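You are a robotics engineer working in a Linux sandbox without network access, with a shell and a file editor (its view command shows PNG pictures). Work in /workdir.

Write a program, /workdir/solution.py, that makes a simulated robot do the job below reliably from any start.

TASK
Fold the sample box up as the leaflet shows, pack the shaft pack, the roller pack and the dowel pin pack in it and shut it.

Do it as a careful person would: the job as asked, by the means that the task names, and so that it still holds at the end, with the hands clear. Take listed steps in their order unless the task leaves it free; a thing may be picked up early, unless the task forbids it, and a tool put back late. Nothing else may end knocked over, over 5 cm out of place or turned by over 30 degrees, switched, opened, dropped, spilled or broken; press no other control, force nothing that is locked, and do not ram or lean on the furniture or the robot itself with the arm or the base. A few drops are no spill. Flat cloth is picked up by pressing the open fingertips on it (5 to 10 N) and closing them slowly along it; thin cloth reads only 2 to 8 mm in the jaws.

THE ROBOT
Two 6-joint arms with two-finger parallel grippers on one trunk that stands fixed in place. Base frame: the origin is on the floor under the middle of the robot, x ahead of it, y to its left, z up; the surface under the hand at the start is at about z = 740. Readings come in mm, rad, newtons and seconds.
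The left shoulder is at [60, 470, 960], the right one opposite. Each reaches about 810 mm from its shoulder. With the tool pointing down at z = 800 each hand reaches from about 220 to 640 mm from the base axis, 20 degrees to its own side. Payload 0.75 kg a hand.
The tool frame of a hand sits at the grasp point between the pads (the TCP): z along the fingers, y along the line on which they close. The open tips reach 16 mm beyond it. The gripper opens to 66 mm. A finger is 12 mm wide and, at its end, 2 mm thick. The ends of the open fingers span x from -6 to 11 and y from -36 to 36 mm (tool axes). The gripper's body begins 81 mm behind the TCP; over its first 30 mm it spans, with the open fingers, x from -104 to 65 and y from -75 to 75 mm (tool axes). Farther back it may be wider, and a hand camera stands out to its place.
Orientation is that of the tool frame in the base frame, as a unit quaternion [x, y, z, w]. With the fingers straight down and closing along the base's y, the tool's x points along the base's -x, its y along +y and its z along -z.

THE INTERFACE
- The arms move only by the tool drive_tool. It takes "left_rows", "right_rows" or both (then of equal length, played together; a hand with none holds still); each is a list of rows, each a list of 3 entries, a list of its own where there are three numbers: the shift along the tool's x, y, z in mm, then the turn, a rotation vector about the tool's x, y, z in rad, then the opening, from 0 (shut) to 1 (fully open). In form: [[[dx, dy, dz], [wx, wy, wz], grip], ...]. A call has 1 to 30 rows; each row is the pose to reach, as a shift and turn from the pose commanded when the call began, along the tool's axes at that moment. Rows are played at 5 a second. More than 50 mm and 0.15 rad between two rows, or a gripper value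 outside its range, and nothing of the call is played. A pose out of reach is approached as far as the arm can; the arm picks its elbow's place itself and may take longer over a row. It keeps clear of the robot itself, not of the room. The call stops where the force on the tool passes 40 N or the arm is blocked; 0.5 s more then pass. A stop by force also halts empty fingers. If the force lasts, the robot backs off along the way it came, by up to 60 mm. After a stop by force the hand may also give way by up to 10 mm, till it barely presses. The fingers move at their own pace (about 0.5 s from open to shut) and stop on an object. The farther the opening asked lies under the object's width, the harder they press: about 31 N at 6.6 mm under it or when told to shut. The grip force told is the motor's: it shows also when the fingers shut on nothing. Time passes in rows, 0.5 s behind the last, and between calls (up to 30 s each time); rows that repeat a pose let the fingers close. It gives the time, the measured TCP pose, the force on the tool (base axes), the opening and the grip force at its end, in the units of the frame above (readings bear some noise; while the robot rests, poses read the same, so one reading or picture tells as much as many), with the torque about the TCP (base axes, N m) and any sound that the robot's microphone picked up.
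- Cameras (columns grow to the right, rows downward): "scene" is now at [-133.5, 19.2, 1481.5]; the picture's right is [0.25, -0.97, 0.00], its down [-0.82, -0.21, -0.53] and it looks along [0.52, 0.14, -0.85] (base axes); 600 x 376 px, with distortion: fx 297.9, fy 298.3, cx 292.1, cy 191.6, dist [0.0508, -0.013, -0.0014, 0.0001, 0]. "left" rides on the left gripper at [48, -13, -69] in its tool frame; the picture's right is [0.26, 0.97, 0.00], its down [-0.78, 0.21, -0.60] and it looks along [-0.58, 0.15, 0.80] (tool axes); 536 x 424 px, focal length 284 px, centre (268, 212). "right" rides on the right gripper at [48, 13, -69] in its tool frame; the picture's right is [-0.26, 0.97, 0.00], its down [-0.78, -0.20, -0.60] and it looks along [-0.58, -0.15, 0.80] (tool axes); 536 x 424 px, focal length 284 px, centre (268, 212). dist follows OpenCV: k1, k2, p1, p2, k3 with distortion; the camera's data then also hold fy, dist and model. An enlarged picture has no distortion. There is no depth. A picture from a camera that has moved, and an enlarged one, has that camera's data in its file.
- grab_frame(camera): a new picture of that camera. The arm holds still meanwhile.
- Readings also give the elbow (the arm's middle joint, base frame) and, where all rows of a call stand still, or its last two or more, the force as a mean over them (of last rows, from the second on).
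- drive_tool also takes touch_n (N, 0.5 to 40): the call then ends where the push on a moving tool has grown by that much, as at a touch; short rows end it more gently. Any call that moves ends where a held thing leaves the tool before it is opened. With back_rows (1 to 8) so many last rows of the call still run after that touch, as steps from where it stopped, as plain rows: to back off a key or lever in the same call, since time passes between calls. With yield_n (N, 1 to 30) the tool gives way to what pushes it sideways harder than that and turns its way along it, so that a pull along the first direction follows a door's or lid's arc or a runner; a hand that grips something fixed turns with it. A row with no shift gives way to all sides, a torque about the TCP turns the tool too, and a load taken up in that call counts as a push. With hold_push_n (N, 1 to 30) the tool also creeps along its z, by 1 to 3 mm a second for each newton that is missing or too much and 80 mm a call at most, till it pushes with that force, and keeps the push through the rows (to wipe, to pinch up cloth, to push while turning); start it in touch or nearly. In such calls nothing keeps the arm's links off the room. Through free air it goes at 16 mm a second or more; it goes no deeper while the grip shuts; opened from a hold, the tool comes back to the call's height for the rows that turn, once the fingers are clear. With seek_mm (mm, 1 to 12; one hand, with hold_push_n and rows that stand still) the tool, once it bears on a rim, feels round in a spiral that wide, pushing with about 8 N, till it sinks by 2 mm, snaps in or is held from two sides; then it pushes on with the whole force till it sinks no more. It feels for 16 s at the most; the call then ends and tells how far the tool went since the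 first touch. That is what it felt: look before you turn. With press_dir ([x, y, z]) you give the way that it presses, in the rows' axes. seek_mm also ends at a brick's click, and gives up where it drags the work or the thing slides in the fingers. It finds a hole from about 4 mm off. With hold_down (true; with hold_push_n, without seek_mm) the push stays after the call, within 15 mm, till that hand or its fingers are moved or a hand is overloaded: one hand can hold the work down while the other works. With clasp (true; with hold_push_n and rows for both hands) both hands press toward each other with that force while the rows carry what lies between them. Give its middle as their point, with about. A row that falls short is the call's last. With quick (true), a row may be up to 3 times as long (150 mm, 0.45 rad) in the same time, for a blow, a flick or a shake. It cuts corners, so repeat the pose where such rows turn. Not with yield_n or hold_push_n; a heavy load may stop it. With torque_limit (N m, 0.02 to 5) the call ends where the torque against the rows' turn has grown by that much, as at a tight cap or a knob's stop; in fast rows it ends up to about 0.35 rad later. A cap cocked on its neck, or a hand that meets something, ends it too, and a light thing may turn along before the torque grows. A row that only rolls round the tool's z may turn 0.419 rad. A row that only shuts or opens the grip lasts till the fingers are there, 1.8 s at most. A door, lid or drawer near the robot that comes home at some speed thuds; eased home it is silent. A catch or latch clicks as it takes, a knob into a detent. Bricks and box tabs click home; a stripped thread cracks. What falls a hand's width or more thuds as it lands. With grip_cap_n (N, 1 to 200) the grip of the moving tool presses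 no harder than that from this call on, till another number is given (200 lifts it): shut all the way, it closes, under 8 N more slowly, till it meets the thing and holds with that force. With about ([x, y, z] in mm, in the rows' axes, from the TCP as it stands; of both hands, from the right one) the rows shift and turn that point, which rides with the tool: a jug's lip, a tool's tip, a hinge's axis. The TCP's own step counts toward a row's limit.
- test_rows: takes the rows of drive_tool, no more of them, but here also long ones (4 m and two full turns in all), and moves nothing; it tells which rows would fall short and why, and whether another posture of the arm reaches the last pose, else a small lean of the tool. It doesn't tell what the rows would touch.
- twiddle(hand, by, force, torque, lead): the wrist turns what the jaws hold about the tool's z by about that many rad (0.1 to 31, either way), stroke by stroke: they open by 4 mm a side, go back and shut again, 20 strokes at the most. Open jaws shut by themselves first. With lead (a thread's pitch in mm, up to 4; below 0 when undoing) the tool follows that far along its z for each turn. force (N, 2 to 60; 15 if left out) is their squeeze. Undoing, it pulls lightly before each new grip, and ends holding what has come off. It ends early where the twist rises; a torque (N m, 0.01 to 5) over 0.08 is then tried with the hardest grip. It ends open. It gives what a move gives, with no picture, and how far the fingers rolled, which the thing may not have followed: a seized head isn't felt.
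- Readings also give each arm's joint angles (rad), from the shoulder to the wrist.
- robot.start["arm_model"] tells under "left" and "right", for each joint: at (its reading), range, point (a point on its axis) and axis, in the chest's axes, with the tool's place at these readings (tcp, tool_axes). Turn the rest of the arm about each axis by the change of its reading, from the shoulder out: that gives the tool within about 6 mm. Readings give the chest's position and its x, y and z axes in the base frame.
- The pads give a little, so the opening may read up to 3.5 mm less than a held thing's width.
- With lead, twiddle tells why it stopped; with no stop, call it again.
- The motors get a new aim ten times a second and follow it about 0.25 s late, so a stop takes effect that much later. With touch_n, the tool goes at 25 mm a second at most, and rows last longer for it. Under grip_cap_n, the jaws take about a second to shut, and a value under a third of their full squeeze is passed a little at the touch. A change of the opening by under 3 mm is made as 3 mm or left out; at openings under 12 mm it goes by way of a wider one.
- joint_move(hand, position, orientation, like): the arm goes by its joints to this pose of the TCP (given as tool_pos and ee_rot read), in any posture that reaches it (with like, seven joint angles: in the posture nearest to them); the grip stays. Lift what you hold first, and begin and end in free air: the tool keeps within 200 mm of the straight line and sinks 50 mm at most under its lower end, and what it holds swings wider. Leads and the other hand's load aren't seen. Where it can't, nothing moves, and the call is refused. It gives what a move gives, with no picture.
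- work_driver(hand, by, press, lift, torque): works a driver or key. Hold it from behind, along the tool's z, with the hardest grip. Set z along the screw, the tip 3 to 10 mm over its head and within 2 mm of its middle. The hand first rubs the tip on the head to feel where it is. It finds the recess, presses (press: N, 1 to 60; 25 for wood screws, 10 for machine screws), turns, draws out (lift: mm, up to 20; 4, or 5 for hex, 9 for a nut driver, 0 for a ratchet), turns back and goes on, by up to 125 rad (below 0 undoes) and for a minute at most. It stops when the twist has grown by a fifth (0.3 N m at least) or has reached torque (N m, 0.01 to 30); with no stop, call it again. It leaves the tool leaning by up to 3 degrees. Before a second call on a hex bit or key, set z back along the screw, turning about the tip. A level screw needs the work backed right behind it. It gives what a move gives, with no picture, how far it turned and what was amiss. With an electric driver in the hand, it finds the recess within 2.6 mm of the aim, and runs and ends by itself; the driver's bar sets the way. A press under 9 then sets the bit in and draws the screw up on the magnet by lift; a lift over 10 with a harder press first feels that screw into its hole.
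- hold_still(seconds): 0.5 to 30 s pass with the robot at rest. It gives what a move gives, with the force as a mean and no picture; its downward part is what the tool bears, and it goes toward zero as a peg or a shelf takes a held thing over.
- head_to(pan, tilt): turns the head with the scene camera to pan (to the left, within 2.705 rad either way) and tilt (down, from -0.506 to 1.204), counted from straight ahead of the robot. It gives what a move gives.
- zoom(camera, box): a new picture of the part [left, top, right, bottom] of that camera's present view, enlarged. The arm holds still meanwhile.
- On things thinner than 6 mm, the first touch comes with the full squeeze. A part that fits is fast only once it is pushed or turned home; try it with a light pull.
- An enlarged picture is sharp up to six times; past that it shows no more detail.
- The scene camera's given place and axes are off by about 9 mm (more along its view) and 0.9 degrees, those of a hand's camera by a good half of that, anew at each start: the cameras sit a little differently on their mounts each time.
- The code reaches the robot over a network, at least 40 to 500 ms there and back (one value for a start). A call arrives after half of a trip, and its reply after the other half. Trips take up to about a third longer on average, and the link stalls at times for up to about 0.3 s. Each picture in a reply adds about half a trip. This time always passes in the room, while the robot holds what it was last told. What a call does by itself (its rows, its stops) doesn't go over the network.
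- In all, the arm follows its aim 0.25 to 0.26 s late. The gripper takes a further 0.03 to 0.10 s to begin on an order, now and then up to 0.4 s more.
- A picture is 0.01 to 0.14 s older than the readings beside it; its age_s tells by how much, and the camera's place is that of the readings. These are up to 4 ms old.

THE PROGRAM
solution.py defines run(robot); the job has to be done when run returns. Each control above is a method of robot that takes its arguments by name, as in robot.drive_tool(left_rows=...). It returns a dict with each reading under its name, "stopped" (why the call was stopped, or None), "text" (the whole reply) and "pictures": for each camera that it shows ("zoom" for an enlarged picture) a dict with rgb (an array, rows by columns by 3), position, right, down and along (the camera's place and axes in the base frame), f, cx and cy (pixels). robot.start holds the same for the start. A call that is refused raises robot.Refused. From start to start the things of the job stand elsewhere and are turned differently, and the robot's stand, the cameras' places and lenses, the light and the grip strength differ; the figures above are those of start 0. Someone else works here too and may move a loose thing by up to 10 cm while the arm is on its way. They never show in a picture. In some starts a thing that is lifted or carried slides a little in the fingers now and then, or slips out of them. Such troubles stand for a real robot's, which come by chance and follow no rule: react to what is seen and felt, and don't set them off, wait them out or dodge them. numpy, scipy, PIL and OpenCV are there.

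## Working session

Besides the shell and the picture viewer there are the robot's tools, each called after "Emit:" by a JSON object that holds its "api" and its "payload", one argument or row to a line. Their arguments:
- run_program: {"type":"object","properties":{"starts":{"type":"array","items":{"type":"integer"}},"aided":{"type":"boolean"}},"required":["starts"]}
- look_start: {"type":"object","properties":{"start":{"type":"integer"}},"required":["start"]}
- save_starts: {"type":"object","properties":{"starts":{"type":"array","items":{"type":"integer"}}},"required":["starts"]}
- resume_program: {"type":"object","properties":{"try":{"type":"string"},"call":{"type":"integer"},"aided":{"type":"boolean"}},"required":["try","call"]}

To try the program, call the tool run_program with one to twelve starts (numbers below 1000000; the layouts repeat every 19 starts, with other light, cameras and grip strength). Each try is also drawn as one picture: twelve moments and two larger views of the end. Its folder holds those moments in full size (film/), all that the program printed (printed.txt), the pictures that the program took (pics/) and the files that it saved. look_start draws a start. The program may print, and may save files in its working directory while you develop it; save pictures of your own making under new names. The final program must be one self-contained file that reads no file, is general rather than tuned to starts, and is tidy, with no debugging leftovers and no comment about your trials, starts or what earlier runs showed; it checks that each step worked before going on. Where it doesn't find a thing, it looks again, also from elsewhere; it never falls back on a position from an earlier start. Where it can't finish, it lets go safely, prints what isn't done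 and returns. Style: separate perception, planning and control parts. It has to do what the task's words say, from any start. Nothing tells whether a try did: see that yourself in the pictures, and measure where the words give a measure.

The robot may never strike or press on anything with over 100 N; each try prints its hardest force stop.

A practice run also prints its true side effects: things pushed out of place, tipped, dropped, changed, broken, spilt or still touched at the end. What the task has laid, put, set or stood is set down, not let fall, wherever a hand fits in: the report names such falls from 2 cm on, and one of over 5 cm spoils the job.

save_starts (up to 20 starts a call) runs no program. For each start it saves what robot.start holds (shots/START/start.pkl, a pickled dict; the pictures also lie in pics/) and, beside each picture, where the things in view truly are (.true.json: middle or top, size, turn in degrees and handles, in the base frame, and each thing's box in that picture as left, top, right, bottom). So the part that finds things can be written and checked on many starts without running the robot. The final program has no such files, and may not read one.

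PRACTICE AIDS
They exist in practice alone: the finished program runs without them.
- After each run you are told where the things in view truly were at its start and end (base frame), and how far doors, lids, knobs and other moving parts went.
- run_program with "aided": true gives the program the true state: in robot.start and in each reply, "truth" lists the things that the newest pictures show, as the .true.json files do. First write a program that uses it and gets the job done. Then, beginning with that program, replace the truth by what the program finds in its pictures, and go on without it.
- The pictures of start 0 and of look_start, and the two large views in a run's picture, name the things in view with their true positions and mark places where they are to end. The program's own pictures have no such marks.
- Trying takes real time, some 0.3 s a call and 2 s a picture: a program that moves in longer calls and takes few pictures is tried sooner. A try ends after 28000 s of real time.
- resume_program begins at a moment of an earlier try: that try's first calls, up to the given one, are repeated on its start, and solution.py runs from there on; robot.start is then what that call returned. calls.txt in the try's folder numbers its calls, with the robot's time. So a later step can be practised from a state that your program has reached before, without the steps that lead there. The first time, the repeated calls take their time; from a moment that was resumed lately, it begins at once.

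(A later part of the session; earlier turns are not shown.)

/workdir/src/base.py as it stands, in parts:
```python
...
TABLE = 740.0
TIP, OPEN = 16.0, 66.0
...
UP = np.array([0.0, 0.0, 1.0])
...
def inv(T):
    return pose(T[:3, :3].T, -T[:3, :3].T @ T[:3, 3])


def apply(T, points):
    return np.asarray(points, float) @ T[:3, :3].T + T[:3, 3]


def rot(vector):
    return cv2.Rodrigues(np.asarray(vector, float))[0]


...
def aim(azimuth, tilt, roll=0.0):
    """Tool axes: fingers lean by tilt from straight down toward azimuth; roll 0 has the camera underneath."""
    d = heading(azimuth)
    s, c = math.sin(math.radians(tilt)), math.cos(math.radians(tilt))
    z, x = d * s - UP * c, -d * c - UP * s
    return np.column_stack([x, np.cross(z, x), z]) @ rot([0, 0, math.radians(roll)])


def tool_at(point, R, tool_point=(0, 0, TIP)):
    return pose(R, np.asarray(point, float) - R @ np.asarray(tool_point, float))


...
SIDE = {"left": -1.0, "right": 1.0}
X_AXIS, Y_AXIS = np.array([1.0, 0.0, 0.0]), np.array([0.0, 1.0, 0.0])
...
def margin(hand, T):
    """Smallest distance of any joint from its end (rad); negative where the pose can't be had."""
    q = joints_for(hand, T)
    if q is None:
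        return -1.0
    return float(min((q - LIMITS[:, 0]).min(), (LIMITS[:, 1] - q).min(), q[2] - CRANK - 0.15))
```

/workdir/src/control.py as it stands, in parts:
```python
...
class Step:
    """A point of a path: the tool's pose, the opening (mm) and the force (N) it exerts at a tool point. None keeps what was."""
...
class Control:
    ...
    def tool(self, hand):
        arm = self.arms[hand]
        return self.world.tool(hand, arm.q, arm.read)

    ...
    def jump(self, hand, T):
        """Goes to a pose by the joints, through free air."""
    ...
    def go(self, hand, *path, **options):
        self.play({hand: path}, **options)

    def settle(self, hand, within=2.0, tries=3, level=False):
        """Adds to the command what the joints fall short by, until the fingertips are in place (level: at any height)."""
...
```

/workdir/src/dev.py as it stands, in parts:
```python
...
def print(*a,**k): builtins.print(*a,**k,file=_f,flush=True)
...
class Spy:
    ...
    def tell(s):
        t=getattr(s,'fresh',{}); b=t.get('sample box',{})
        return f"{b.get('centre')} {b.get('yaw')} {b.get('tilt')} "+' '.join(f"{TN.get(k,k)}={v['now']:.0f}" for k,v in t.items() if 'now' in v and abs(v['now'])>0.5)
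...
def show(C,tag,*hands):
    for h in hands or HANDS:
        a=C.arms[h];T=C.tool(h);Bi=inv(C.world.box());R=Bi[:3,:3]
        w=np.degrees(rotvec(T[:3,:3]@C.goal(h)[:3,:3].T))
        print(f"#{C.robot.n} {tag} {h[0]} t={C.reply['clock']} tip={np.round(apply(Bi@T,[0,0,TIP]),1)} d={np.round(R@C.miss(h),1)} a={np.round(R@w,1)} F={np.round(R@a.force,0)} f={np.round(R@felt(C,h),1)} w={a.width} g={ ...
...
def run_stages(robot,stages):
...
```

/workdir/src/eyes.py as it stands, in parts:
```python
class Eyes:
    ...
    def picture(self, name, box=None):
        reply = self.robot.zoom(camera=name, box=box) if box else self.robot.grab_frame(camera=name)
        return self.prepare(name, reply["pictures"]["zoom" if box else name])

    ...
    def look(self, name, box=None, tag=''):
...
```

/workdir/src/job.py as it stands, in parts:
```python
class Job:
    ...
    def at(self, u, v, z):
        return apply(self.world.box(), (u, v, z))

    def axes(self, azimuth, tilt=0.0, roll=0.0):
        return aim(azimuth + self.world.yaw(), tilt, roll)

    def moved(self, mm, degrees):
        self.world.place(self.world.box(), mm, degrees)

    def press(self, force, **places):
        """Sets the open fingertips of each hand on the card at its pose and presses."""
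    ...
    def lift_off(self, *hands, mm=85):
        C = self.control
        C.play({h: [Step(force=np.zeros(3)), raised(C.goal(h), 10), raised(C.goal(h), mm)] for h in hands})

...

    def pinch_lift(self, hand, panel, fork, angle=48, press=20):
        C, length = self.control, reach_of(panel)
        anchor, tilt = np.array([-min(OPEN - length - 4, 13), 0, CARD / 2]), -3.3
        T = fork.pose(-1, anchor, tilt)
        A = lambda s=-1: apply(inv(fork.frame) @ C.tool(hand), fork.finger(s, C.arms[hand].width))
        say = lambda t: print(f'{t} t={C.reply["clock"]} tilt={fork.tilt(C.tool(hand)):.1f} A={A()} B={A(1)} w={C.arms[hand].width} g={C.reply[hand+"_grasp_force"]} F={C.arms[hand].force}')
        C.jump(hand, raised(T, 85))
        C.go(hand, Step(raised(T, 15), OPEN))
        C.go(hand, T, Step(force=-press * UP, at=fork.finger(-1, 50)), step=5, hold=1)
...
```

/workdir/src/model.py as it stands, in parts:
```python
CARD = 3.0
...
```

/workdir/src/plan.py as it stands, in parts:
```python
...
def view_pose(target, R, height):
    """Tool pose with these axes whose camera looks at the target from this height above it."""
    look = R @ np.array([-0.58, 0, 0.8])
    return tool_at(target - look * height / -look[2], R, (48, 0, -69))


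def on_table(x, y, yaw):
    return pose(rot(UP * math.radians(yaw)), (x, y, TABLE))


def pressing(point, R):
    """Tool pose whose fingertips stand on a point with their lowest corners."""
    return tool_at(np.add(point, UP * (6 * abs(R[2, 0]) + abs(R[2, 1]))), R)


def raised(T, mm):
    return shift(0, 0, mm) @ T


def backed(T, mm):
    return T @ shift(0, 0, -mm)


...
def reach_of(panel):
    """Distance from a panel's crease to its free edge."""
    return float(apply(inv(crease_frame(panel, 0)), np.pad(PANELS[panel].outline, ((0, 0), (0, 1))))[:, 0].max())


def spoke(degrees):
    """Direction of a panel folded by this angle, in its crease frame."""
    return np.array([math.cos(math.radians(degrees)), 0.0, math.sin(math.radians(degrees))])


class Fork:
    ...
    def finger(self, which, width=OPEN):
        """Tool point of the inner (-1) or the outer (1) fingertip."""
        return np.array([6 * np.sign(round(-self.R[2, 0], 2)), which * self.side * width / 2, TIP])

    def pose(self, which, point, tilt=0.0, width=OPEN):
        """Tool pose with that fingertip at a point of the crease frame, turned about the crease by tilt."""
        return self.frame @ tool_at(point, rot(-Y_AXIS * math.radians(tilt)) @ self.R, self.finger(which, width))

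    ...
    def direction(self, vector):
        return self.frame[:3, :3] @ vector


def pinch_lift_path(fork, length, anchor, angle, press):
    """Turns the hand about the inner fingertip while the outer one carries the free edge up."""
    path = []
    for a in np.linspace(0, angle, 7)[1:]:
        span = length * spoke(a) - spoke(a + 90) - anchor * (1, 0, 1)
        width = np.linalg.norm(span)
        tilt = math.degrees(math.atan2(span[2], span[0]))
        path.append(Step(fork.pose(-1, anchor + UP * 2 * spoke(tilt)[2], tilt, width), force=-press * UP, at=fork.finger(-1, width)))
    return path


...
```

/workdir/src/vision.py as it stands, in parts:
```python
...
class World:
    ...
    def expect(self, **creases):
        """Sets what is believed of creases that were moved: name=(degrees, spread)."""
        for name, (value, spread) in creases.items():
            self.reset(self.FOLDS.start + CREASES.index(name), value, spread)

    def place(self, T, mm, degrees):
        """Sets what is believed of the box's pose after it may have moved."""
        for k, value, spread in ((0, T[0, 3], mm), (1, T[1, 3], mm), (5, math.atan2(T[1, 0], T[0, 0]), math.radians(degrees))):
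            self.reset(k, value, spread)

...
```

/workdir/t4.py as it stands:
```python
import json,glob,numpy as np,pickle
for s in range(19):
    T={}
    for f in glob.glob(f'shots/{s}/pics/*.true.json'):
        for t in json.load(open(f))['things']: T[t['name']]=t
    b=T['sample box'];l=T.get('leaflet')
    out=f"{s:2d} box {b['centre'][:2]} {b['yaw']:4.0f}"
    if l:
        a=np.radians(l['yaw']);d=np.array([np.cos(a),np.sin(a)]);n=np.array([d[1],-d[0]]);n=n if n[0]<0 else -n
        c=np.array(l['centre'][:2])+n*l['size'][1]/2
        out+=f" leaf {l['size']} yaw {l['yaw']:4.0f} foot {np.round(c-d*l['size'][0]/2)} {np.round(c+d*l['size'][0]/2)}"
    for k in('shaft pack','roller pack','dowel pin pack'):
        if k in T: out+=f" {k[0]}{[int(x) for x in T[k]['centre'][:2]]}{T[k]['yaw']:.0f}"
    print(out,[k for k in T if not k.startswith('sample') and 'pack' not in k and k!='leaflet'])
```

View /workdir/runs/026_start10/film.png

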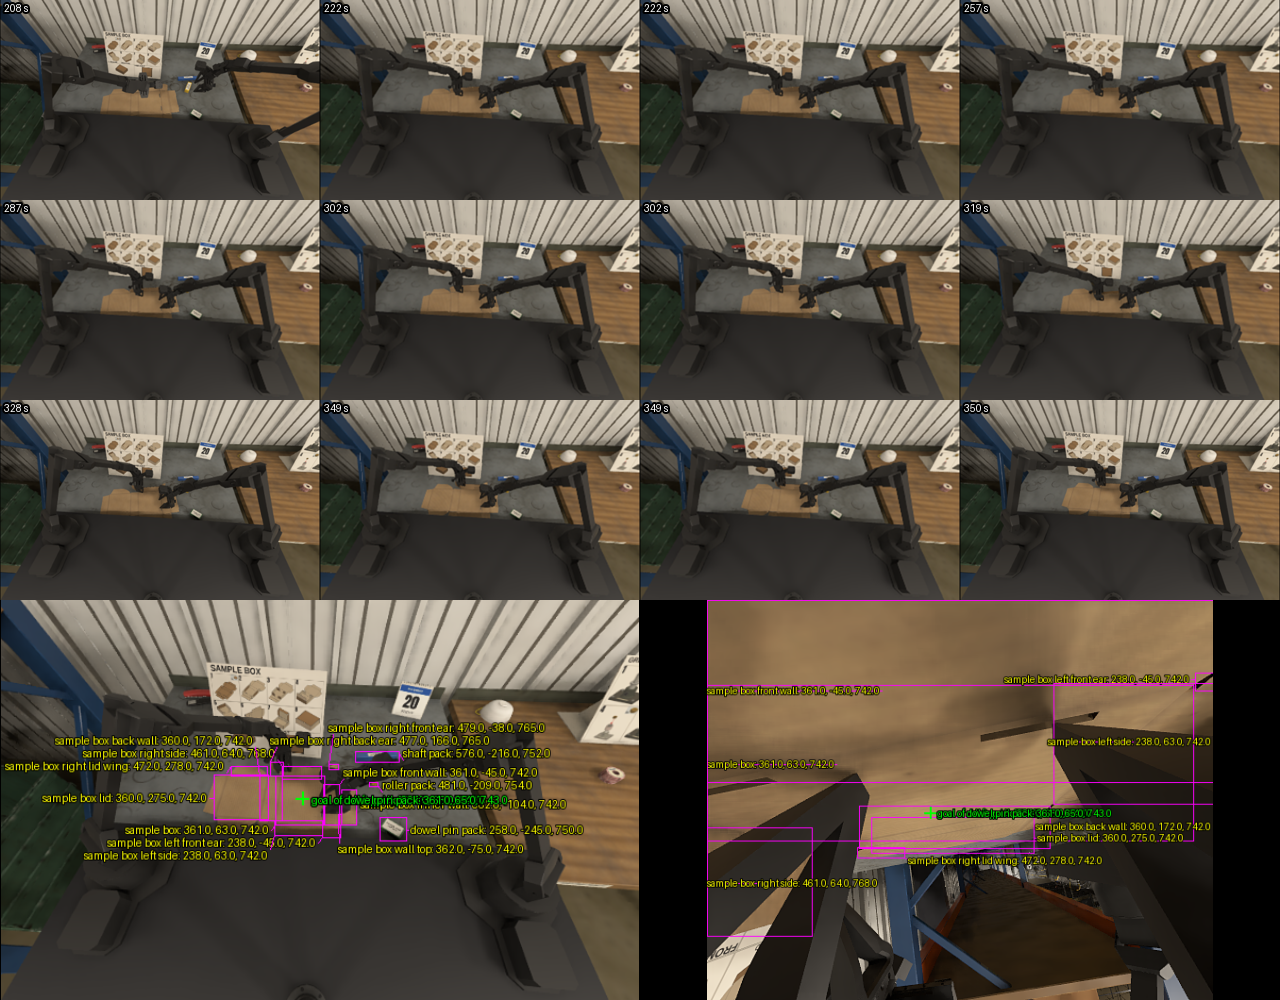

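```bash
cd /workdir && cat exp_sides.py | tail -25; cat dry.py; python3 t4.py
```

```text
    J.press(5,left=pressing(J.at(0,190,CARD),J.axes(-90)),right=pressing(J.at(0,-160,CARD),J.axes(90,30)))
    J.drag(goal,5,'left','right')
    J.lift_off('left','right',mm=100);E.look('left');E.look('right')
    C.jump('left',view_pose(J.at(0,0,0),J.axes(-90,0),220));E.look('left')
def hold(J):
    J.press(15,right=pressing(J.at(0,-60,CARD),J.axes(90,40)))
    J.moved(2,0.5);J.eyes.look('left')
def side(J,panel,ends):
    W,C,E=J.world,J.control,J.eyes
    fork=J.fork(panel,62,J.axes(-90,4))
    J.pinch_lift('left',panel,fork); J.moved(1,0.3);E.look('left')
    C.go('left',Step(width=OPEN,force=np.zeros(3)),hold=2,grip_cap_n=200)
    W.expect(**{panel:(28,15)});E.look('left')
    for end in ends:
        a=W.angles()[panel]; assert a>10
        start=fork.pose(1,push_point(53,a,12)+[8,0,0])
        C.go('left',start)
        C.go('left',*push_over_path(fork,53,a,end,1.0),step=8,hold=1);show(C,f'push{end}','left')
        C.settle('left');show(C,'settled','left');W.expect(**{panel:(end,8)});E.look('left')
        C.go('left',*[Step(s.pose,force=np.zeros(3)) for s in push_over_path(fork,53,end,max(end-40,35),0)],step=8,hold=1)
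        W.expect(**{panel:(end-18,10)});E.look('left')
    J.lift_off('left',mm=60)
def side1(J): side(J,'sideR',(60,90,105))
def side2(J): side(J,'sideL',(110,))
def run(robot): run_stages(robot,[calib,drag,hold,side1,side2])
"""dry run of solution.py: ideal arms, reports joint margins and clearances per call"""
import sys,os,pickle,json,glob
import numpy as np
from scipy.spatial import cKDTree
os.makedirs('/tmp/dry',exist_ok=True); src=open('/workdir/solution.py').read(); os.chdir('/tmp/dry')
G={};exec(compile(src,'solution.py','exec'),G);globals().update({k:v for k,v in G.items() if k not in('print','__name__')})
S=int(sys.argv[1]) if len(sys.argv)>1 else 10
start=pickle.load(open(f'/workdir/shots/{S}/start.pkl','rb'))
start['truth']=json.load(open(f'/workdir/shots/{S}/pics/000_scene.true.json'))['things']
def surf(c,n=7):
    t=np.linspace(0,1,n);a,b,d=np.meshgrid(t,t,t,indexing='ij');m=(a%1==0)|(b%1==0)|(d%1==0);a,b,d=a[m],b[m],d[m]
    c=c.reshape(2,2,2,3);return sum(c[i,j,k]*((a if i else 1-a)*(b if j else 1-b)*(d if k else 1-d))[:,None] for i in(0,1) for j in(0,1) for k in(0,1))
BODY=np.vstack([surf(b,9) for b in HAND_BODY])
def fingers(w): return np.vstack([surf(finger_corners(s,w)[4*k:4*k+8],8) for s in(1,-1) for k in range(3)])
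def links(h,q):
    p=forward(h,q)[1];t=np.linspace(0,1,15)[:,None]
    return np.vstack([p[1]+(p[2]-p[1])*t,p[2]+(p[3]-p[2])*t])
def card_dist(W,pts):
    out={};fr=fold(W.angles())
    for n,p in PANELS.items():
        q=apply(inv(W.box()@fr[n]),pts);a=(q[:,:2]@p.normals.T-p.offsets).max(1);b=np.abs(q[:,2]-1.5)-1.5
        out[n]=np.where((a<0)&(b<0),np.maximum(a,b),np.hypot(np.maximum(a,0),np.maximum(b,0))).min()
    return out
def check(C,states,tag):
    rep={}
    def low(k,v): rep[k]=min(rep.get(k,1e9),v)
    for st in states:
        P={}
        for h in HANDS:
            a=C.arms[h];q,w=st.get(h,(a.q,a.width));T=C.world.tool(h,q,forward(h,q)[0]);P[h]=(apply(T,BODY),apply(T,fingers(w)),links(h,q))
            if h in st:
                low('margin',100*min((q-LIMITS[:,0]).min(),(LIMITS[:,1]-q).min(),q[2]-CRANK-0.15));low('pitch',np.degrees(abs(q[4])))
                low('table',P[h][0][:,2].min()-TABLE);low('xmin',P[h][0][:,0].min()-142);low('xmax',555-(P[h][0][:,0]-0.7*(P[h][0][:,2]-TABLE)).max())
                for n,d in card_dist(C.world,P[h][0]).items(): low('body-'+n,d)
                for n,d in card_dist(C.world,P[h][1]).items(): low('fing-'+n,d+6)
        A,B=[np.vstack(P[h][:2]) for h in HANDS]
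        low('hands',cKDTree(A).query(B)[0].min()-10);low('arms',min(cKDTree(P['left'][2]).query(B)[0].min(),cKDTree(P['right'][2]).query(A)[0].min())-45)
    bad={k:int(round(v-6*k.startswith('fing')+10*(k=='hands'))) for k,v in rep.items() if v<12}
    f=sys._getframe(2)
    while f.f_code.co_name in('go','settle','g'): f=f.f_back
    if bad: print(f'{f.f_code.co_name}:{f.f_lineno}',tag,bad)
def body_gap(T):
    p=apply(T,BODY); p=p[p[:,2]<880]
    return p[:,0].min()-178 if len(p) else 99
class R:
    Refused=Exception
    def __init__(s): s.start=start
    def __getattr__(s,n): return lambda **k: dict(start,stopped=None,pictures={})
CLK=[0]
def setarm(C,h,q,w):
    a=C.arms[h];a.q=q.copy();a.read=forward(h,q)[0];a.width=w
def play(C,paths,step=30.0,spin=0.11,hold=0,trimmed=False,**o):
    rows=C.rows(paths,step,spin,hold,trimmed);n=len(next(iter(rows.values())));CLK[0]+=n*0.2+0.9
    W={h:(lambda r:max(r['step'].width,55 if 'grip_cap_n' in o or (C.arms[h].width==55) else 0) if r['step'].width==0 and ('grip_cap_n' in o or C.arms[h].width==55) else r['step'].width) for h in rows}
    for h in rows:
        Cs=[C.arms[h].command]+[r['command'] for r in rows[h]]
        g=np.array([gap(a,b) for a,b in zip(Cs,Cs[1:])]).max(0)
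        if g[0]>50 or g[1]>0.15: print('ROW TOO LONG',g)
    check(C,[{h:(rows[h][i]['wanted'],W[h](rows[h][i])) for h in rows} for i in range(n)],'go '+'+'.join(rows))
    for h in rows:
        m=min(min((q-LIMITS[:,0]).min(),(LIMITS[:,1]-q).min()) for q in [r['driven'] for r in rows[h]])
        b=min(body_gap(r['command']) for r in rows[h])
        if m<0.04 or b<8: f=sys._getframe(2); print(f'{f.f_code.co_name}:{f.f_lineno} DRIVEN',h,round(m*100),'body',round(b))
    for h in rows: vars(C.arms[h]).update(rows[h][-1]);setarm(C,h,rows[h][-1]['wanted'],W[h](rows[h][-1]))
def jump(C,h,T):
    a=C.arms[h];q=C.readings_for(h,T);CLK[0]+=3
    check(C,[{h:(a.q+(q-a.q)*t,a.width)} for t in np.linspace(0,1,12)],'jump '+h)
    a.command,a.wanted,a.driven=forward(h,q)[0],q,q;a.step=Step(T,force=np.zeros(3)).after(a.step);setarm(C,h,q,a.width)
Control.play,Control.jump=play,jump
Control.take=(lambda old: lambda s,r: old(s,r) if not hasattr(s,'reply') else None)(Control.take)
Eyes.look=lambda s,*a,**k: {'score':1,'panels':{n:(9,9) for n in PANELS}}
Eyes.picture=lambda *a,**k:None;G['tipzoom']=G['tile']=lambda *a:None
G['show']=lambda *a:None;G['DRY']=True
G['print']=lambda *a,**k: print(*a) if isinstance(a[0],str) and a[0].startswith(('==','Trace','skip','!')) else None
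G['run'](R());print('sim s',round(CLK[0]))
 0 box [497.0, 177.0]   21 s[328, -164]-20 r[263, -23]-133 d[365, -27]38 []
 1 box [453.0, 269.0]   35 s[418, 27]-8 r[251, -64]-20 d[434, -85]-27 []
 2 box [326.0, 174.0]   10 s[363, -95]-4 r[493, -212]82 d[573, -51]-159 []
 3 box [385.0, 99.0]  -24 s[461, -165]-92 r[276, -150]-6 d[228, -235]-16 []
 4 box [418.0, 340.0]   24 s[355, -15]52 r[518, 66]57 d[575, -43]76 ['new wheel']
 5 box [344.0, 237.0]   10 leaf [420.0, 193.0, 265.0] yaw  -83 foot [485. 493.] [536.  76.] s[411, -79]-54 r[259, -85]-133 d[251, -273]-162 []
 6 box [392.0, 124.0]   31 s[444, -102]18 r[311, -271]124 d[408, -222]106 []
 7 box [375.0, 147.0]    2 s[523, -166]-11 r[375, -222]-45 d[537, -327]166 []
 8 box [452.0, 286.0]    2 s[360, 72]2 r[487, -61]-93 d[596, -116]-76 []
 9 box [449.0, 279.0]   33 s[280, -40]128 r[406, -105]97 d[515, -56]-139 []
10 box [347.0, 102.0]  -10 s[576, -216]97 r[481, -209]160 d[258, -245]-124 []
11 box [406.0, 254.0]   14 s[493, -35]7 r[362, -108]89 d[549, -201]108 []
12 box [347.0, 155.0]  -19 s[289, -106]24 r[338, -238]174 d[514, -202]32 []
13 box [348.0, 208.0]   -8 s[524, -1]161 r[302, -178]-113 d[271, -68]-140 []
14 box [381.0, 134.0]    1 s[302, -165]-91 r[577, -126]-45 d[434, -125]-151 []
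15 box [407.0, 132.0]   33 s[382, -106]-26 r[418, -284]133 d[551, -136]-80 []
16 box [407.0, 305.0]  -22 s[502, -29]148 r[329, -159]69 d[286, -16]-122 []
17 box [293.0, 161.0]   -2 s[357, -91]-2 r[471, -175]-77 d[371, -287]67 []
18 box [320.0, 309.0]   11 s[296, 48]21 r[370, -101]-104 d[457, 37]105 []
```

```bash
cd /workdir
cp src/plan.py /tmp/plan_old.py; cp src/job.py /tmp/job_old.py
python3 - <<'EOF'
import re
s=open('/workdir/src/plan.py').read()
i=s.index('def pinch_lift_path')
s=s[:i]+'''def under(length, angle):
    """The point of a panel's outer face at this distance from its crease."""
    return length * spoke(angle) - CARD / 2 * spoke(angle + 90)


def lift_path(fork, length, anchor, first, last, press):
    """Turns the hand about the inner fingertip while the outer one, squeezing, carries the free edge up."""
    path, angles = [], np.arange(-5, 130, 0.25)
    spans = np.array([under(length, a) for a in angles]) - anchor * (1, 0, 1)
    for tilt in np.linspace(first, last, 6)[1:]:
        width = spans[np.argmin(np.abs(spans @ spoke(tilt + 90) + 2))] @ spoke(tilt)
        path.append(Step(fork.pose(-1, anchor + UP * 2 * spoke(tilt)[2], tilt, width), width - 8, -press * UP, fork.finger(-1, width)))
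    return path


def push_point(length, angle, depth=12.0):
    """Where an upright fingertip has to be for a panel to lean on it at this angle."""
    if angle >= 90:
        return under(length - depth, angle)
    edge = under(length, angle)
    height = max(edge[2] - depth, 3.0)
    return np.array([edge[0] - 0.1 * (edge[2] - height), 0, height])


def push_over_path(fork, length, start, end, force):
    """The outer finger follows the free edge round the crease, and a little inside it."""
    path = []
    for a in np.linspace(start, end, int((end - start) / 9) + 2):
        push = force * (spoke(a + 90) if a > 90 else -X_AXIS)
        path.append(Step(fork.pose(1, push_point(length, a)), force=fork.direction(push), at=fork.finger(1)))
    return path
'''
open('/workdir/src/plan.py','w').write(s)
s=open('/workdir/src/job.py').read()
i=s.index('    def pinch_lift')
s=s[:i]+'''    def lift_edge(self, hand, panel, along, R, squeeze=7, press=22):
        """Prises a flat panel's edge off the table: one fingertip stands by the crease, the other squeezes the edge and rises."""
        C, fork, length = self.control, self.fork(panel, along, R), reach_of(panel)
        anchor = np.array([max(length + 3.5 - OPEN, -15), 0, CARD / 2])

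        def anchored():
            return np.append(apply(inv(fork.frame) @ C.tool(hand), fork.finger(-1, C.arms[hand].width))[:2], CARD / 2)

        T = fork.pose(-1, anchor, -1)
        C.jump(hand, raised(T, 70))
        C.go(hand, Step(raised(T, 12), OPEN))
        C.settle(hand, 1.0, level=True)
        C.go(hand, T, Step(force=-press * UP, at=fork.finger(-1)), step=5, hold=1)
        anchor = anchored()
        width = min(length - anchor[0], OPEN)
        C.go(hand, Step(fork.pose(-1, anchor, -1, width), width - 8), hold=3, grip_cap_n=squeeze)
        anchor = anchored()
        print('  lift', panel, anchor, C.arms[hand].width)
        C.go(hand, fork.pose(-1, anchor, -2.9, C.arms[hand].width))
        C.go(hand, *lift_path(fork, length, anchor, -2.9, 36, press), spin=0.14)
        print('  lifted', C.arms[hand].width)
        T = C.goal(hand)
        C.go(hand, Step(force=np.zeros(3)), raised(T, 3), Step(width=OPEN), backed(T, 25), raised(backed(T, 25), 40), grip_cap_n=200)
        self.moved(3, 2)
        self.world.expect(**{panel: (10, 9)})

    def push_over(self, hand, panel, along, R, peak, force=1.2):
        """Bends a lifted panel far past upright, since the card springs about half the way back."""
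        C, fork, length = self.control, self.fork(panel, along, R), reach_of(panel)
        start = self.world.angles()[panel]
        T = fork.pose(1, push_point(length, start) + 6 * X_AXIS)
        C.jump(hand, raised(T, 85))
        C.go(hand, Step(raised(T, 20), OPEN), T, step=20)
        C.settle(hand, 1.5)
        show(C, 'push start', hand)
        C.go(hand, *push_over_path(fork, length, start, peak, force), step=8, hold=1)
        C.settle(hand, 2.0, tries=2)
        show(C, 'pushed', hand); self.peek()
        rest = 0.6 * peak - 6
        back = [Step(fork.pose(1, push_point(length, a)), force=np.zeros(3)) for a in np.linspace(peak, max(rest, 85), 5)[1:]]
        C.go(hand, *back, raised(back[-1].pose, 60), step=15)
        self.moved(2, 1)
        self.world.expect(**{panel: (rest, 6)})

    def peek(self):
        self.eyes.picture('scene'); print('   peek', self.robot.tell())
'''
open('/workdir/src/job.py','w').write(s)
EOF
cat > exp.py <<'EOF'
def calib(J):
    W,C,E,robot=J.world,J.control,J.eyes,J.robot
    b=robot.truth['sample box']; W.place(pose(rot(UP*math.radians(b['yaw'])),b['centre']),5,1)
    C.jump('right',tool_at([330,-300,950],aim(30,0)))
    for az,tilt,roll,u,v in ((-30,0,0,40,0),(-30,-15,-70,40,100),(-60,25,90,0,0),(20,10,20,100,130),(-110,20,0,30,-60),(-30,-20,30,40,40)):
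        T=view_pose(J.at(u,v,0),aim(az,tilt,roll),210)
        if margin('left',T)<0.05 or T[0,3]<260: print('skip',az,T[:3,3]);continue
        C.jump('left',T); E.look('left')
    C.jump('left',tool_at([330,330,950],aim(-30,0)))
    for az,tilt,roll,u,v in ((50,0,0,110,-90),(90,10,30,30,-100),(60,25,-90,90,-100),(110,20,0,30,0),(70,30,-30,110,30),(70,0,0,40,-60)):
        T=view_pose(J.at(u,v,0),aim(az,tilt,roll),200)
        if margin('right',T)<0.05 or T[0,3]<260: print('skip',az,T[:3,3]);continue
        C.jump('right',T); E.look('right')
    C.jump('right',tool_at([360,-250,950],aim(70,20)))
def drag(J):
    W,C,E=J.world,J.control,J.eyes
    goal=on_table(335,40,3)
    J.press(5,left=pressing(J.at(0,190,CARD),J.axes(-90)),right=pressing(J.at(0,-160,CARD),J.axes(90,30)))
    J.drag(goal,5,'left','right')
    J.lift_off('left','right',mm=100);E.look('left');E.look('right')
    C.jump('left',view_pose(J.at(0,0,0),J.axes(-90,0),220));E.look('left')
def tries(J,hand,panel,*a):
    for cap in (7,9,5):
        J.lift_edge(hand,panel,*a,squeeze=cap);J.eyes.look(hand)
        if J.world.angles()[panel]>6: break
def inner(J):
    W,C,E=J.world,J.control,J.eyes
    C.jump('left',tool_at([330,330,900],aim(-60,0)))
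    tries(J,'right','inner',0,J.axes(0))
def holdR(J): J.press(18,right=pressing(J.at(0,-50,CARD),J.axes(90,40)));J.moved(2,0.5)
def side(J,p):
    W,C,E=J.world,J.control,J.eyes
    C.jump('right',tool_at([360,-200,900],aim(80,30)))
    tries(J,'left',p,35,J.axes(-90))
    holdR(J);E.look('left')
    J.push_over('left',p,45,J.axes(-90,15),142);E.look('left')
def sideR(J): side(J,'sideR')
def drag2(J):
    W,C,E=J.world,J.control,J.eyes
    J.press(5,left=pressing(J.at(0,190,CARD),J.axes(-90)))
    J.drag(on_table(415,40,0),5,'left','right')
    J.lift_off('left','right',mm=100);E.look('right');C.jump('right',tool_at([360,-200,900],aim(80,30)))
    C.jump('left',view_pose(J.at(0,0,0),J.axes(-90,0),220));E.look('left')
def sideL(J): side(J,'sideL')
def run(robot): run_stages(robot,[calib,drag,inner,sideR,drag2,sideL])
EOF
./mk exp.py && ./dr
```

```text
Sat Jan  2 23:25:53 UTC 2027
== checkpoint calib call 0 t=0.0
== checkpoint drag call 0 t=0.0
== checkpoint inner call 0 t=0.0
press:817 jump right {'hands': 1}
press:818 go right {'hands': 1}
press:819 go right {'fing-base': 0, 'hands': 2}
push_over:878 jump left {'hands': 1}
push_over:882 go left {'fing-base': 2, 'fing-sideR': -1, 'hands': 3}
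push_over:887 go left {'hands': 7}
== checkpoint sideR call 0 t=0.0
drag:835 go left+right {'body-earFR': 0, 'fing-base': 0, 'fing-lid': 0, 'fing-sideR': -1, 'fing-earFR': -1, 'fing-wingR': 0}
drag:839 go left+right {'body-earFR': 0, 'fing-base': 0, 'fing-lid': 0, 'fing-sideR': 4, 'fing-earFR': 4, 'fing-wingR': 0}
== checkpoint drag2 call 0 t=0.0
press:817 jump right {'hands': 1}
press:818 go right {'hands': 1}
press:819 go right {'fing-base': 0, 'hands': 2}
push_over:878 jump left {'hands': 1}
push_over:882 go left {'fing-base': 2, 'fing-sideL': -1, 'hands': 3}
push_over:887 go left {'hands': 7}
== checkpoint sideL call 0 t=0.0
sim s 179
```

```bash
cd /workdir && sed -i "s/J.at(0,-50,CARD),J.axes(90,40)/J.at(0,-66,CARD),J.axes(90,40)/; s/p,45,J.axes(-90,15),142/p,55,J.axes(-90,18),142/" exp.py && ./mk exp.py && ./dr && ./mk exp.py 14 calib
```

```text
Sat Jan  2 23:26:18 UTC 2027
== checkpoint calib call 0 t=0.0
== checkpoint drag call 0 t=0.0
== checkpoint inner call 0 t=0.0
press:817 jump right {'hands': 4}
press:818 go right {'hands': 1}
press:819 go right {'fing-base': 0, 'fing-front': 5, 'hands': 1}
push_over:878 jump left {'hands': 1}
== checkpoint sideR call 0 t=0.0
drag:835 go left+right {'body-inner': 11, 'body-earFR': 3, 'fing-base': 0, 'fing-front': 4, 'fing-lid': 0, 'fing-sideR': -1, 'fing-earFR': -1, 'fing-wingR': 0}
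drag:839 go left+right {'body-inner': 11, 'body-earFR': 3, 'fing-base': 0, 'fing-front': 4, 'fing-lid': 0, 'fing-sideR': 6, 'fing-earFR': 4, 'fing-wingR': 0}
== checkpoint drag2 call 0 t=0.0
press:817 jump right {'hands': 4}
press:818 go right {'hands': 1}
press:819 go right {'fing-base': 0, 'fing-front': 5, 'hands': 1}
push_over:878 jump left {'hands': 1}
== checkpoint sideL call 0 t=0.0
sim s 179
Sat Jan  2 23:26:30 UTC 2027
resume runs/014_start10 call 27
```

Emit:
{"api": "resume_program", "payload": {
  "try": "runs/014_start10",
  "call": 27,
  "aided": true
}}

```text
start 10: the program ran to its end; ended at 64 s after 19 calls; force stops 0; side effects: none; picture: runs/027_start10/film.png
truly, at the start (base frame, mm): sample box middle [347.0, 102.0, 741.0], turned -10.0 degrees; shaft pack middle [576.0, -216.0, 752.0], turned 97.0 degrees; sample box inside top [348.0, 104.0, 743.0], turned -10.0 degrees; roller pack middle [481.0, -209.0, 754.0], turned 160.0 degrees; dowel pin pack middle [258.0, -245.0, 750.0], turned -124.0 degrees; sample box back wall middle [366.0, 209.0, 741.0], turned to -0.0 degrees (shut 90.0, open 0.0); sample box left side middle [226.0, 124.0, 741.0], turned to 0.0 degrees (shut 90.0, open 0.0); sample box front wall middle [328.0, -4.0, 741.0], turned to -0.0 degrees (shut 90.0, open 0.0); sample box right side middle [469.0, 81.0, 741.0], turned to 0.0 degrees (shut 90.0, open 0.0); sample box left back ear middle [245.0, 229.0, 741.0], turned to 0.0 degrees (shut 90.0, open 0.0); sample box wall top middle [323.0, -34.0, 741.0], turned to -0.0 degrees (shut 90.0, open 0.0); sample box left front ear middle [207.0, 18.0, 741.0], turned to -0.0 degrees (shut 90.0, open 0.0); sample box right back ear middle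 [487.0, 187.0, 741.0], turned to 0.0 degrees (shut 90.0, open 0.0); sample box inner wall middle [318.0, -63.0, 741.0], turned to -0.0 degrees (shut 90.0, open 0.0); sample box right front ear middle [450.0, -25.0, 741.0], turned to -0.0 degrees (shut 90.0, open 0.0); sample box lid middle [384.0, 310.0, 741.0], turned to 0.0 degrees (shut 90.0, open 0.0)
truly, at the end (base frame, mm): sample box middle [339.0, 59.0, 742.0], turned -1.0 degrees; shaft pack middle [576.0, -216.0, 752.0], turned 97.0 degrees; sample box inside top [339.0, 61.0, 743.0], turned -1.0 degrees; roller pack middle [481.0, -209.0, 754.0], turned 160.0 degrees; dowel pin pack middle [258.0, -245.0, 750.0], turned -124.0 degrees; sample box inner wall middle [336.0, -108.0, 746.0], turned to 10.1 degrees (shut 90.0, open 0.0); sample box wall top middle [336.0, -79.0, 742.0], turned to -0.5 degrees (shut 90.0, open 0.0); sample box front wall middle [337.0, -49.0, 742.0], turned to -0.0 degrees (shut 90.0, open 0.0); sample box left front ear middle [214.0, -46.0, 742.0], turned to 0.0 degrees (shut 90.0, open 0.0); sample box right front ear middle [460.0, -50.0, 742.0], turned to 0.0 degrees (shut 90.0, open 0.0); sample box lid flap middle [344.0, 369.0, 742.0], turned to 0.0 degrees (shut 90.0, open 0.0); sample box lid middle [343.0, 271.0, 741.0], turned to 0.0 degrees (shut 90.0, open 0.0); sample box left side middle [216.0, 62.0, 742.0], turned to 0.0 degrees (shut 90.0, open 0.0); sample box right side middle [462.0, 57.0, 742.0], turned to 0.0 degrees (shut 90.0, open 0.0); sample box left lid wing middle [230.0, 276.0, 742.0], turned to 0.0 degrees (shut 90.0, open 0.0); sample box right lid wing middle [455.0, 272.0, 742.0], turned to 0.0 degrees (shut 90.0, open 0.0)
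truly, parts that move: sample box back wall turns from 90 (shut) to 0 (open) degrees: -0 at the start, -0 to -0 on the way, -0 at the end; sample box left side turns from 90 (shut) to 0 (open) degrees: 0 at the start, 0 to 0 on the way, 0 at the end; sample box front wall turns from 90 (shut) to 0 (open) degrees: -0 at the start, -0.1 to -0 on the way, -0 at the end; sample box right side turns from 90 (shut) to 0 (open) degrees: 0 at the start, 0 to 0 on the way, 0 at the end; sample box left back ear turns from 90 (shut) to 0 (open) degrees: 0 at the start, 0 to 0 on the way, 0 at the end; sample box wall top turns from 90 (shut) to 0 (open) degrees: -0 at the start, -0.5 to 12.2 on the way, -0.5 at the end; sample box left front ear turns from 90 (shut) to 0 (open) degrees: -0 at the start, -0 to -0 on the way, 0 at the end; sample box right back ear turns from 90 (shut) to 0 (open) degrees: 0 at the start, 0 to 0 on the way, 0 at the end
```

```bash
cd /workdir && cat runs/027_start10/log.txt | cut -c1-260
```

```text
#31 press l t=40.6 tip=[ -2.2 191.3   2.9] d=[-2.2  1.3 -0.1] a=[ 0.2  0.1 -0.5] F=[ 1.  0. 10.] f=[-0.   0.  -2.9] w=65.8 g=0.0
#31 press r t=40.6 tip=[  -1.1 -161.6    7.5] d=[-1.1 -1.6  1.5] a=[-0.2 -0.1 -0. ] F=[ 0. -2.  9.] f=[ 1.9  4.7 -8.4] w=65.8 g=0.1
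#32 dragged l t=43.4 tip=[-45.9 125.5   3. ] d=[-2.5  1.   0. ] a=[-0.2  0.1  0. ] F=[3. 0. 0.] f=[-1.7 -0.4 -0.9] w=66.1 g=0.1
#32 dragged r t=43.4 tip=[  35.3 -217.2    8. ] d=[-1.8 -1.1  2. ] a=[0.1 0.1 0.1] F=[-3.  0.  4.] f=[ 2.3  1.9 -8.9] w=66.1 g=0.1
#33 drag end l t=44.4 tip=[-46.1 125.5   3. ] d=[-0.2 -0.1 -0. ] a=[-0.1  0.   0.1] F=[ 6. -3. -2.] f=[-0.7  0.2 -4. ] w=66.1 g=0.0
#33 drag end r t=44.4 tip=[  35.3 -217.2    8. ] d=[0. 0. 2.] a=[ 0.1 -0.1  0.1] F=[3. 3. 3.] f=[ 0.7  1.6 -7.7] w=66.1 g=0.1
  #35  left s=0.73 n=127 z=5 [336.5  53.1] -1.1  | T [339.0, 56.0, 742.0] -1.0 0 
  #36  right s=0.72 n=173 z=1 [336.5  53.5] -1.1  | T [339.0, 56.0, 742.0] -1.0 0 
  #38  left s=0.82 n=176 z=2 [336.7  53.2] -1.1  | T [339.0, 56.0, 742.0] -1.0 0 
== checkpoint drag call 38 t=48.0
  lift inner [-9.69 -1.85  1.5 ] 60.0
  lifted 53.4
   EXTRA 46 ['stopped in row 5 (right hand): the held thing left the tool; the commanded pose is now the measured one']
Traceback (most recent call last):
  File "solution.py", line 966, in run_stages
    f(J); checkpoint(J,f.__name__)
    ~^^^
  File "solution.py", line 1004, in inner
    tries(J,'right','inner',0,J.axes(0))
    ~~~~~^^^^^^^^^^^^^^^^^^^^^^^^^^^^^^^
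  File "solution.py", line 999, in tries
    J.lift_edge(hand,panel,*a,squeeze=cap);J.eyes.look(hand)
    ~~~~~~~~~~~^^^^^^^^^^^^^^^^^^^^^^^^^^^
  File "solution.py", line 869, in lift_edge
    C.go(hand, Step(force=np.zeros(3)), raised(T, 3), Step(width=OPEN), backed(T, 25), raised(backed(T, 25), 40), grip_cap_n=200)
    ~~~~^^^^^^^^^^^^^^^^^^^^^^^^^^^^^^^^^^^^^^^^^^^^^^^^^^^^^^^^^^^^^^^^^^^^^^^^^^^^^^^^^^^^^^^^^^^^^^^^^^^^^^^^^^^^^^^^^^^^^^^^^
  File "solution.py", line 584, in go
    self.play({hand: path}, **options)
    ~~~~~~~~~^^^^^^^^^^^^^^^^^^^^^^^^^
  File "solution.py", line 928, in g
    fn(self,*a,**k)
    ~~^^^^^^^^^^^^^
  File "solution.py", line 617, in play
    raise Stopped(trouble)
<run_path>.Stopped: stopped in row 5 (right hand): the held thing left the tool; the commanded pose is now the measured one

#46 fail l t=63.6 tip=[-13.5 277.1 159.8] d=[-1.4  0.5 -0.2] a=[0.1 0.1 0.2] F=[-2.  1. -0.] f=[ 0.4 -0.2  0.2] w=66.1 g=0.0
#46 fail r t=63.6 tip=[  -2.2 -156.6   21.4] d=[0. 0. 0.] a=[0. 0. 0.] F=[2. 3. 0.] f=[ -1.9  -3.  -11.8] w=49.0 g=0.2
```

```bash
cd /workdir && python3 - <<'EOF'
s=open('/workdir/src/job.py').read()
s=s.replace("C.go(hand, Step(force=np.zeros(3)), raised(T, 3), Step(width=OPEN), backed(T, 25), raised(backed(T, 25), 40), grip_cap_n=200)",
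"C.go(hand, Step(width=min(C.arms[hand].width + 4, OPEN), force=np.zeros(3)), raised(T, 3), Step(width=OPEN), backed(T, 25),\n             raised(backed(T, 25), 40), grip_cap_n=200)")
open('/workdir/src/job.py','w').write(s)
EOF
./mk exp.py 27 drag
```

```text
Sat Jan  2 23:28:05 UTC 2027
resume runs/027_start10 call 38
```

Emit:
{"api": "resume_program", "payload": {
  "try": "runs/027_start10",
  "call": 38,
  "aided": true
}}

```text
start 10: the program ran to its end; ended at 90 s after 23 calls; force stops 1, the hardest at 40 N; side effects: samples is still touched; picture: runs/028_start10/film.png
truly, at the start (base frame, mm): sample box middle [347.0, 102.0, 741.0], turned -10.0 degrees; shaft pack middle [576.0, -216.0, 752.0], turned 97.0 degrees; sample box inside top [348.0, 104.0, 743.0], turned -10.0 degrees; roller pack middle [481.0, -209.0, 754.0], turned 160.0 degrees; dowel pin pack middle [258.0, -245.0, 750.0], turned -124.0 degrees; sample box back wall middle [366.0, 209.0, 741.0], turned to -0.0 degrees (shut 90.0, open 0.0); sample box left side middle [226.0, 124.0, 741.0], turned to 0.0 degrees (shut 90.0, open 0.0); sample box front wall middle [328.0, -4.0, 741.0], turned to -0.0 degrees (shut 90.0, open 0.0); sample box right side middle [469.0, 81.0, 741.0], turned to 0.0 degrees (shut 90.0, open 0.0); sample box left back ear middle [245.0, 229.0, 741.0], turned to 0.0 degrees (shut 90.0, open 0.0); sample box wall top middle [323.0, -34.0, 741.0], turned to -0.0 degrees (shut 90.0, open 0.0); sample box left front ear middle [207.0, 18.0, 741.0], turned to -0.0 degrees (shut 90.0, open 0.0); sample box right back ear middle [487.0, 187.0, 741.0], turned to 0.0 degrees (shut 90.0, open 0.0); sample box inner wall middle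 [318.0, -63.0, 741.0], turned to -0.0 degrees (shut 90.0, open 0.0); sample box right front ear middle [450.0, -25.0, 741.0], turned to -0.0 degrees (shut 90.0, open 0.0); sample box lid middle [384.0, 310.0, 741.0], turned to 0.0 degrees (shut 90.0, open 0.0)
truly, at the end (base frame, mm): sample box middle [337.0, 57.0, 742.0], turned 0.0 degrees; shaft pack middle [576.0, -216.0, 752.0], turned 97.0 degrees; sample box inside top [337.0, 59.0, 743.0], turned 0.0 degrees; roller pack middle [481.0, -209.0, 754.0], turned 160.0 degrees; dowel pin pack middle [258.0, -245.0, 750.0], turned -124.0 degrees; sample box front wall middle [336.0, -51.0, 742.0], turned to 0.0 degrees (shut 90.0, open 0.0); sample box wall top middle [336.0, -81.0, 742.0], turned to 0.1 degrees (shut 90.0, open 0.0); sample box inner wall middle [336.0, -110.0, 746.0], turned to 9.2 degrees (shut 90.0, open 0.0); sample box right side middle [460.0, 56.0, 745.0], turned to 7.6 degrees (shut 90.0, open 0.0); sample box right back ear middle [460.0, 164.0, 745.0], turned to 0.0 degrees (shut 90.0, open 0.0); sample box left front ear middle [213.0, -50.0, 742.0], turned to 0.0 degrees (shut 90.0, open 0.0); sample box right front ear middle [459.0, -51.0, 745.0], turned to 0.0 degrees (shut 90.0, open 0.0); sample box left side middle [214.0, 58.0, 742.0], turned to 0.0 degrees (shut 90.0, open 0.0); sample box back wall middle [338.0, 165.0, 742.0], turned to -0.0 degrees (shut 90.0, open 0.0); sample box right lid wing middle [451.0, 271.0, 742.0], turned to 0.0 degrees (shut 90.0, open 0.0); sample box lid middle [338.0, 268.0, 741.0], turned to 0.0 degrees (shut 90.0, open 0.0)
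truly, parts that move: sample box back wall turns from 90 (shut) to 0 (open) degrees: -0 at the start, -0 to -0 on the way, -0 at the end; sample box left side turns from 90 (shut) to 0 (open) degrees: 0 at the start, 0 to 0 on the way, 0 at the end; sample box front wall turns from 90 (shut) to 0 (open) degrees: -0 at the start, -0.1 to -0 on the way, 0 at the end; sample box right side turns from 90 (shut) to 0 (open) degrees: 0 at the start, 0 to 7.6 on the way, 7.6 at the end; sample box left back ear turns from 90 (shut) to 0 (open) degrees: 0 at the start, 0 to 0 on the way, 0 at the end; sample box wall top turns from 90 (shut) to 0 (open) degrees: -0 at the start, -0 to 12.1 on the way, 0.1 at the end; sample box left front ear turns from 90 (shut) to 0 (open) degrees: -0 at the start, -0 to -0 on the way, 0 at the end; sample box right back ear turns from 90 (shut) to 0 (open) degrees: 0 at the start, 0 to 0 on the way, 0 at the end
```

```bash
cd /workdir && cat runs/028_start10/log.txt | cut -c1-220
```

```text
  lift inner [-9.35 -2.45  1.5 ] 60.0
  lifted 53.4
  #47  right s=0.87 n=53 z=0 [337.   54.1] -1.1 inner=10 | T [339.0, 56.0, 742.0] -1.0 0 inner=9
== checkpoint inner call 47 t=64.9
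  lift sideR [-8.87 -1.09  1.5 ] 61.8
  lifted 48.7
  #58  left s=0.86 n=82 z=0 [335.9  54.1] -0.4 inner=10 sideR=9 | T [337.0, 57.0, 742.0] 0.0 0 sideR=8 inner=9
   EXTRA 61 ['stopped in row 8 (right hand): the force on the tool passed its limit at 40 N (the readings are from after the stop); the commanded pose is now the measured one']
Traceback (most recent call last):
  File "solution.py", line 967, in run_stages
    f(J); checkpoint(J,f.__name__)
    ~^^^
  File "solution.py", line 1013, in sideR
    def sideR(J): side(J,'sideR')
                  ~~~~^^^^^^^^^^^
  File "solution.py", line 1011, in side
    holdR(J);E.look('left')
    ~~~~~^^^
  File "solution.py", line 1006, in holdR
    def holdR(J): J.press(18,right=pressing(J.at(0,-66,CARD),J.axes(90,40)));J.moved(2,0.5)
                  ~~~~~~~^^^^^^^^^^^^^^^^^^^^^^^^^^^^^^^^^^^^^^^^^^^^^^^^^^^
  File "solution.py", line 819, in press
    C.play({h: [T, Step(force=-force * UP, at=(0, 0, TIP))] for h, T in places.items()}, step=6, hold=1)
    ~~~~~~^^^^^^^^^^^^^^^^^^^^^^^^^^^^^^^^^^^^^^^^^^^^^^^^^^^^^^^^^^^^^^^^^^^^^^^^^^^^^^^^^^^^^^^^^^^^^^
  File "solution.py", line 929, in g
    fn(self,*a,**k)
    ~~^^^^^^^^^^^^^
  File "solution.py", line 617, in play
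    raise Stopped(trouble)
<run_path>.Stopped: stopped in row 8 (right hand): the force on the tool passed its limit at 40 N (the readings are from after the stop); the commanded pose is now the measured one

#61 fail l t=89.8 tip=[109.6  50.2  79.8] d=[11.3 17.4 -2. ] a=[ 3.8  0.4 -1.4] F=[1. 0. 1.] f=[  7.8 -11.6  -7.7] w=65.8 g=0.0
#61 fail r t=89.8 tip=[ -7.  -65.    7.4] d=[0. 0. 0.] a=[0. 0. 0.] F=[-1. -1.  3.] f=[-0.3 -0.5  0.2] w=65.8 g=0.1
```

```bash
cd /workdir && python3 - <<'EOF'
s=open('/workdir/src/job.py').read()
s=s.replace("    def peek(self):",'''    def inspect(self, hand, u, v, height=180, tilt=10):
        """Stands back toward the hand's own end of the box and looks at a place on it."""
        C = self.control
        low = TABLE + 105 - apply(C.goal(hand), (0, 0, TIP))[2]
        if low > 5:
            C.go(hand, raised(C.goal(hand), low), step=45)
        C.jump(hand, view_pose(self.at(u, v, 0), self.axes(90 * SIDE[hand], tilt), height))
        return self.eyes.look(hand)

    def peek(self):''')
open('/workdir/src/job.py','w').write(s)
s=open('/workdir/exp.py').read()
i=s.index('def tries')
s=s[:i]+'''def tries(J,hand,panel,view,*a,enough=13):
    for cap in (7,7,9,5):
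        J.lift_edge(hand,panel,*a,squeeze=cap);J.inspect(hand,*view)
        if J.world.angles()[panel]>enough or 'DRY' in globals(): break
def inner(J):
    W,C,E=J.world,J.control,J.eyes
    C.jump('left',tool_at([330,330,900],aim(-60,0)))
    tries(J,'right','inner',(0,-120),0,J.axes(0),enough=6)
def holdR(J): J.press(18,right=pressing(J.at(0,-60,CARD),J.axes(90,40)));J.moved(2,0.5)
def side(J,p,s):
    W,C,E=J.world,J.control,J.eyes
    tries(J,'left',p,(90*s,20),35,J.axes(-90))
    holdR(J);E.look('left')
    J.push_over('left',p,55,J.axes(-90,18),142);J.inspect('left',90*s,20)
def sideR(J): side(J,'sideR',1)
def drag2(J):
    W,C,E=J.world,J.control,J.eyes
    J.press(5,left=pressing(J.at(0,190,CARD),J.axes(-90)))
    J.drag(on_table(415,40,0),5,'left','right')
    J.lift_off('left','right',mm=100);J.inspect('right',0,-120);J.inspect('left',0,20)
def sideL(J): side(J,'sideL',-1)
def run(robot): run_stages(robot,[calib,drag,inner,sideR,drag2,sideL])
'''
open('/workdir/exp.py','w').write(s)
EOF
./mk exp.py && ./dr
```

```text
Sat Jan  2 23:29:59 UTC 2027
== checkpoint calib call 0 t=0.0
== checkpoint drag call 0 t=0.0
== checkpoint inner call 0 t=0.0
== checkpoint sideR call 0 t=0.0
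drag:835 go left+right {'body-earFR': 2, 'fing-base': 0, 'fing-front': 6, 'fing-lid': 0, 'fing-sideR': -1, 'fing-earFR': -1, 'fing-wingR': 0}
drag:839 go left+right {'body-earFR': 2, 'fing-base': 0, 'fing-lid': 0, 'fing-sideR': 4, 'fing-earFR': 4, 'fing-wingR': 0}
== checkpoint drag2 call 0 t=0.0
== checkpoint sideL call 0 t=0.0
sim s 191
```

```bash
cd /workdir && ./mk exp.py 27 drag
```

```text
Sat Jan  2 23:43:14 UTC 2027
resume runs/027_start10 call 38
```

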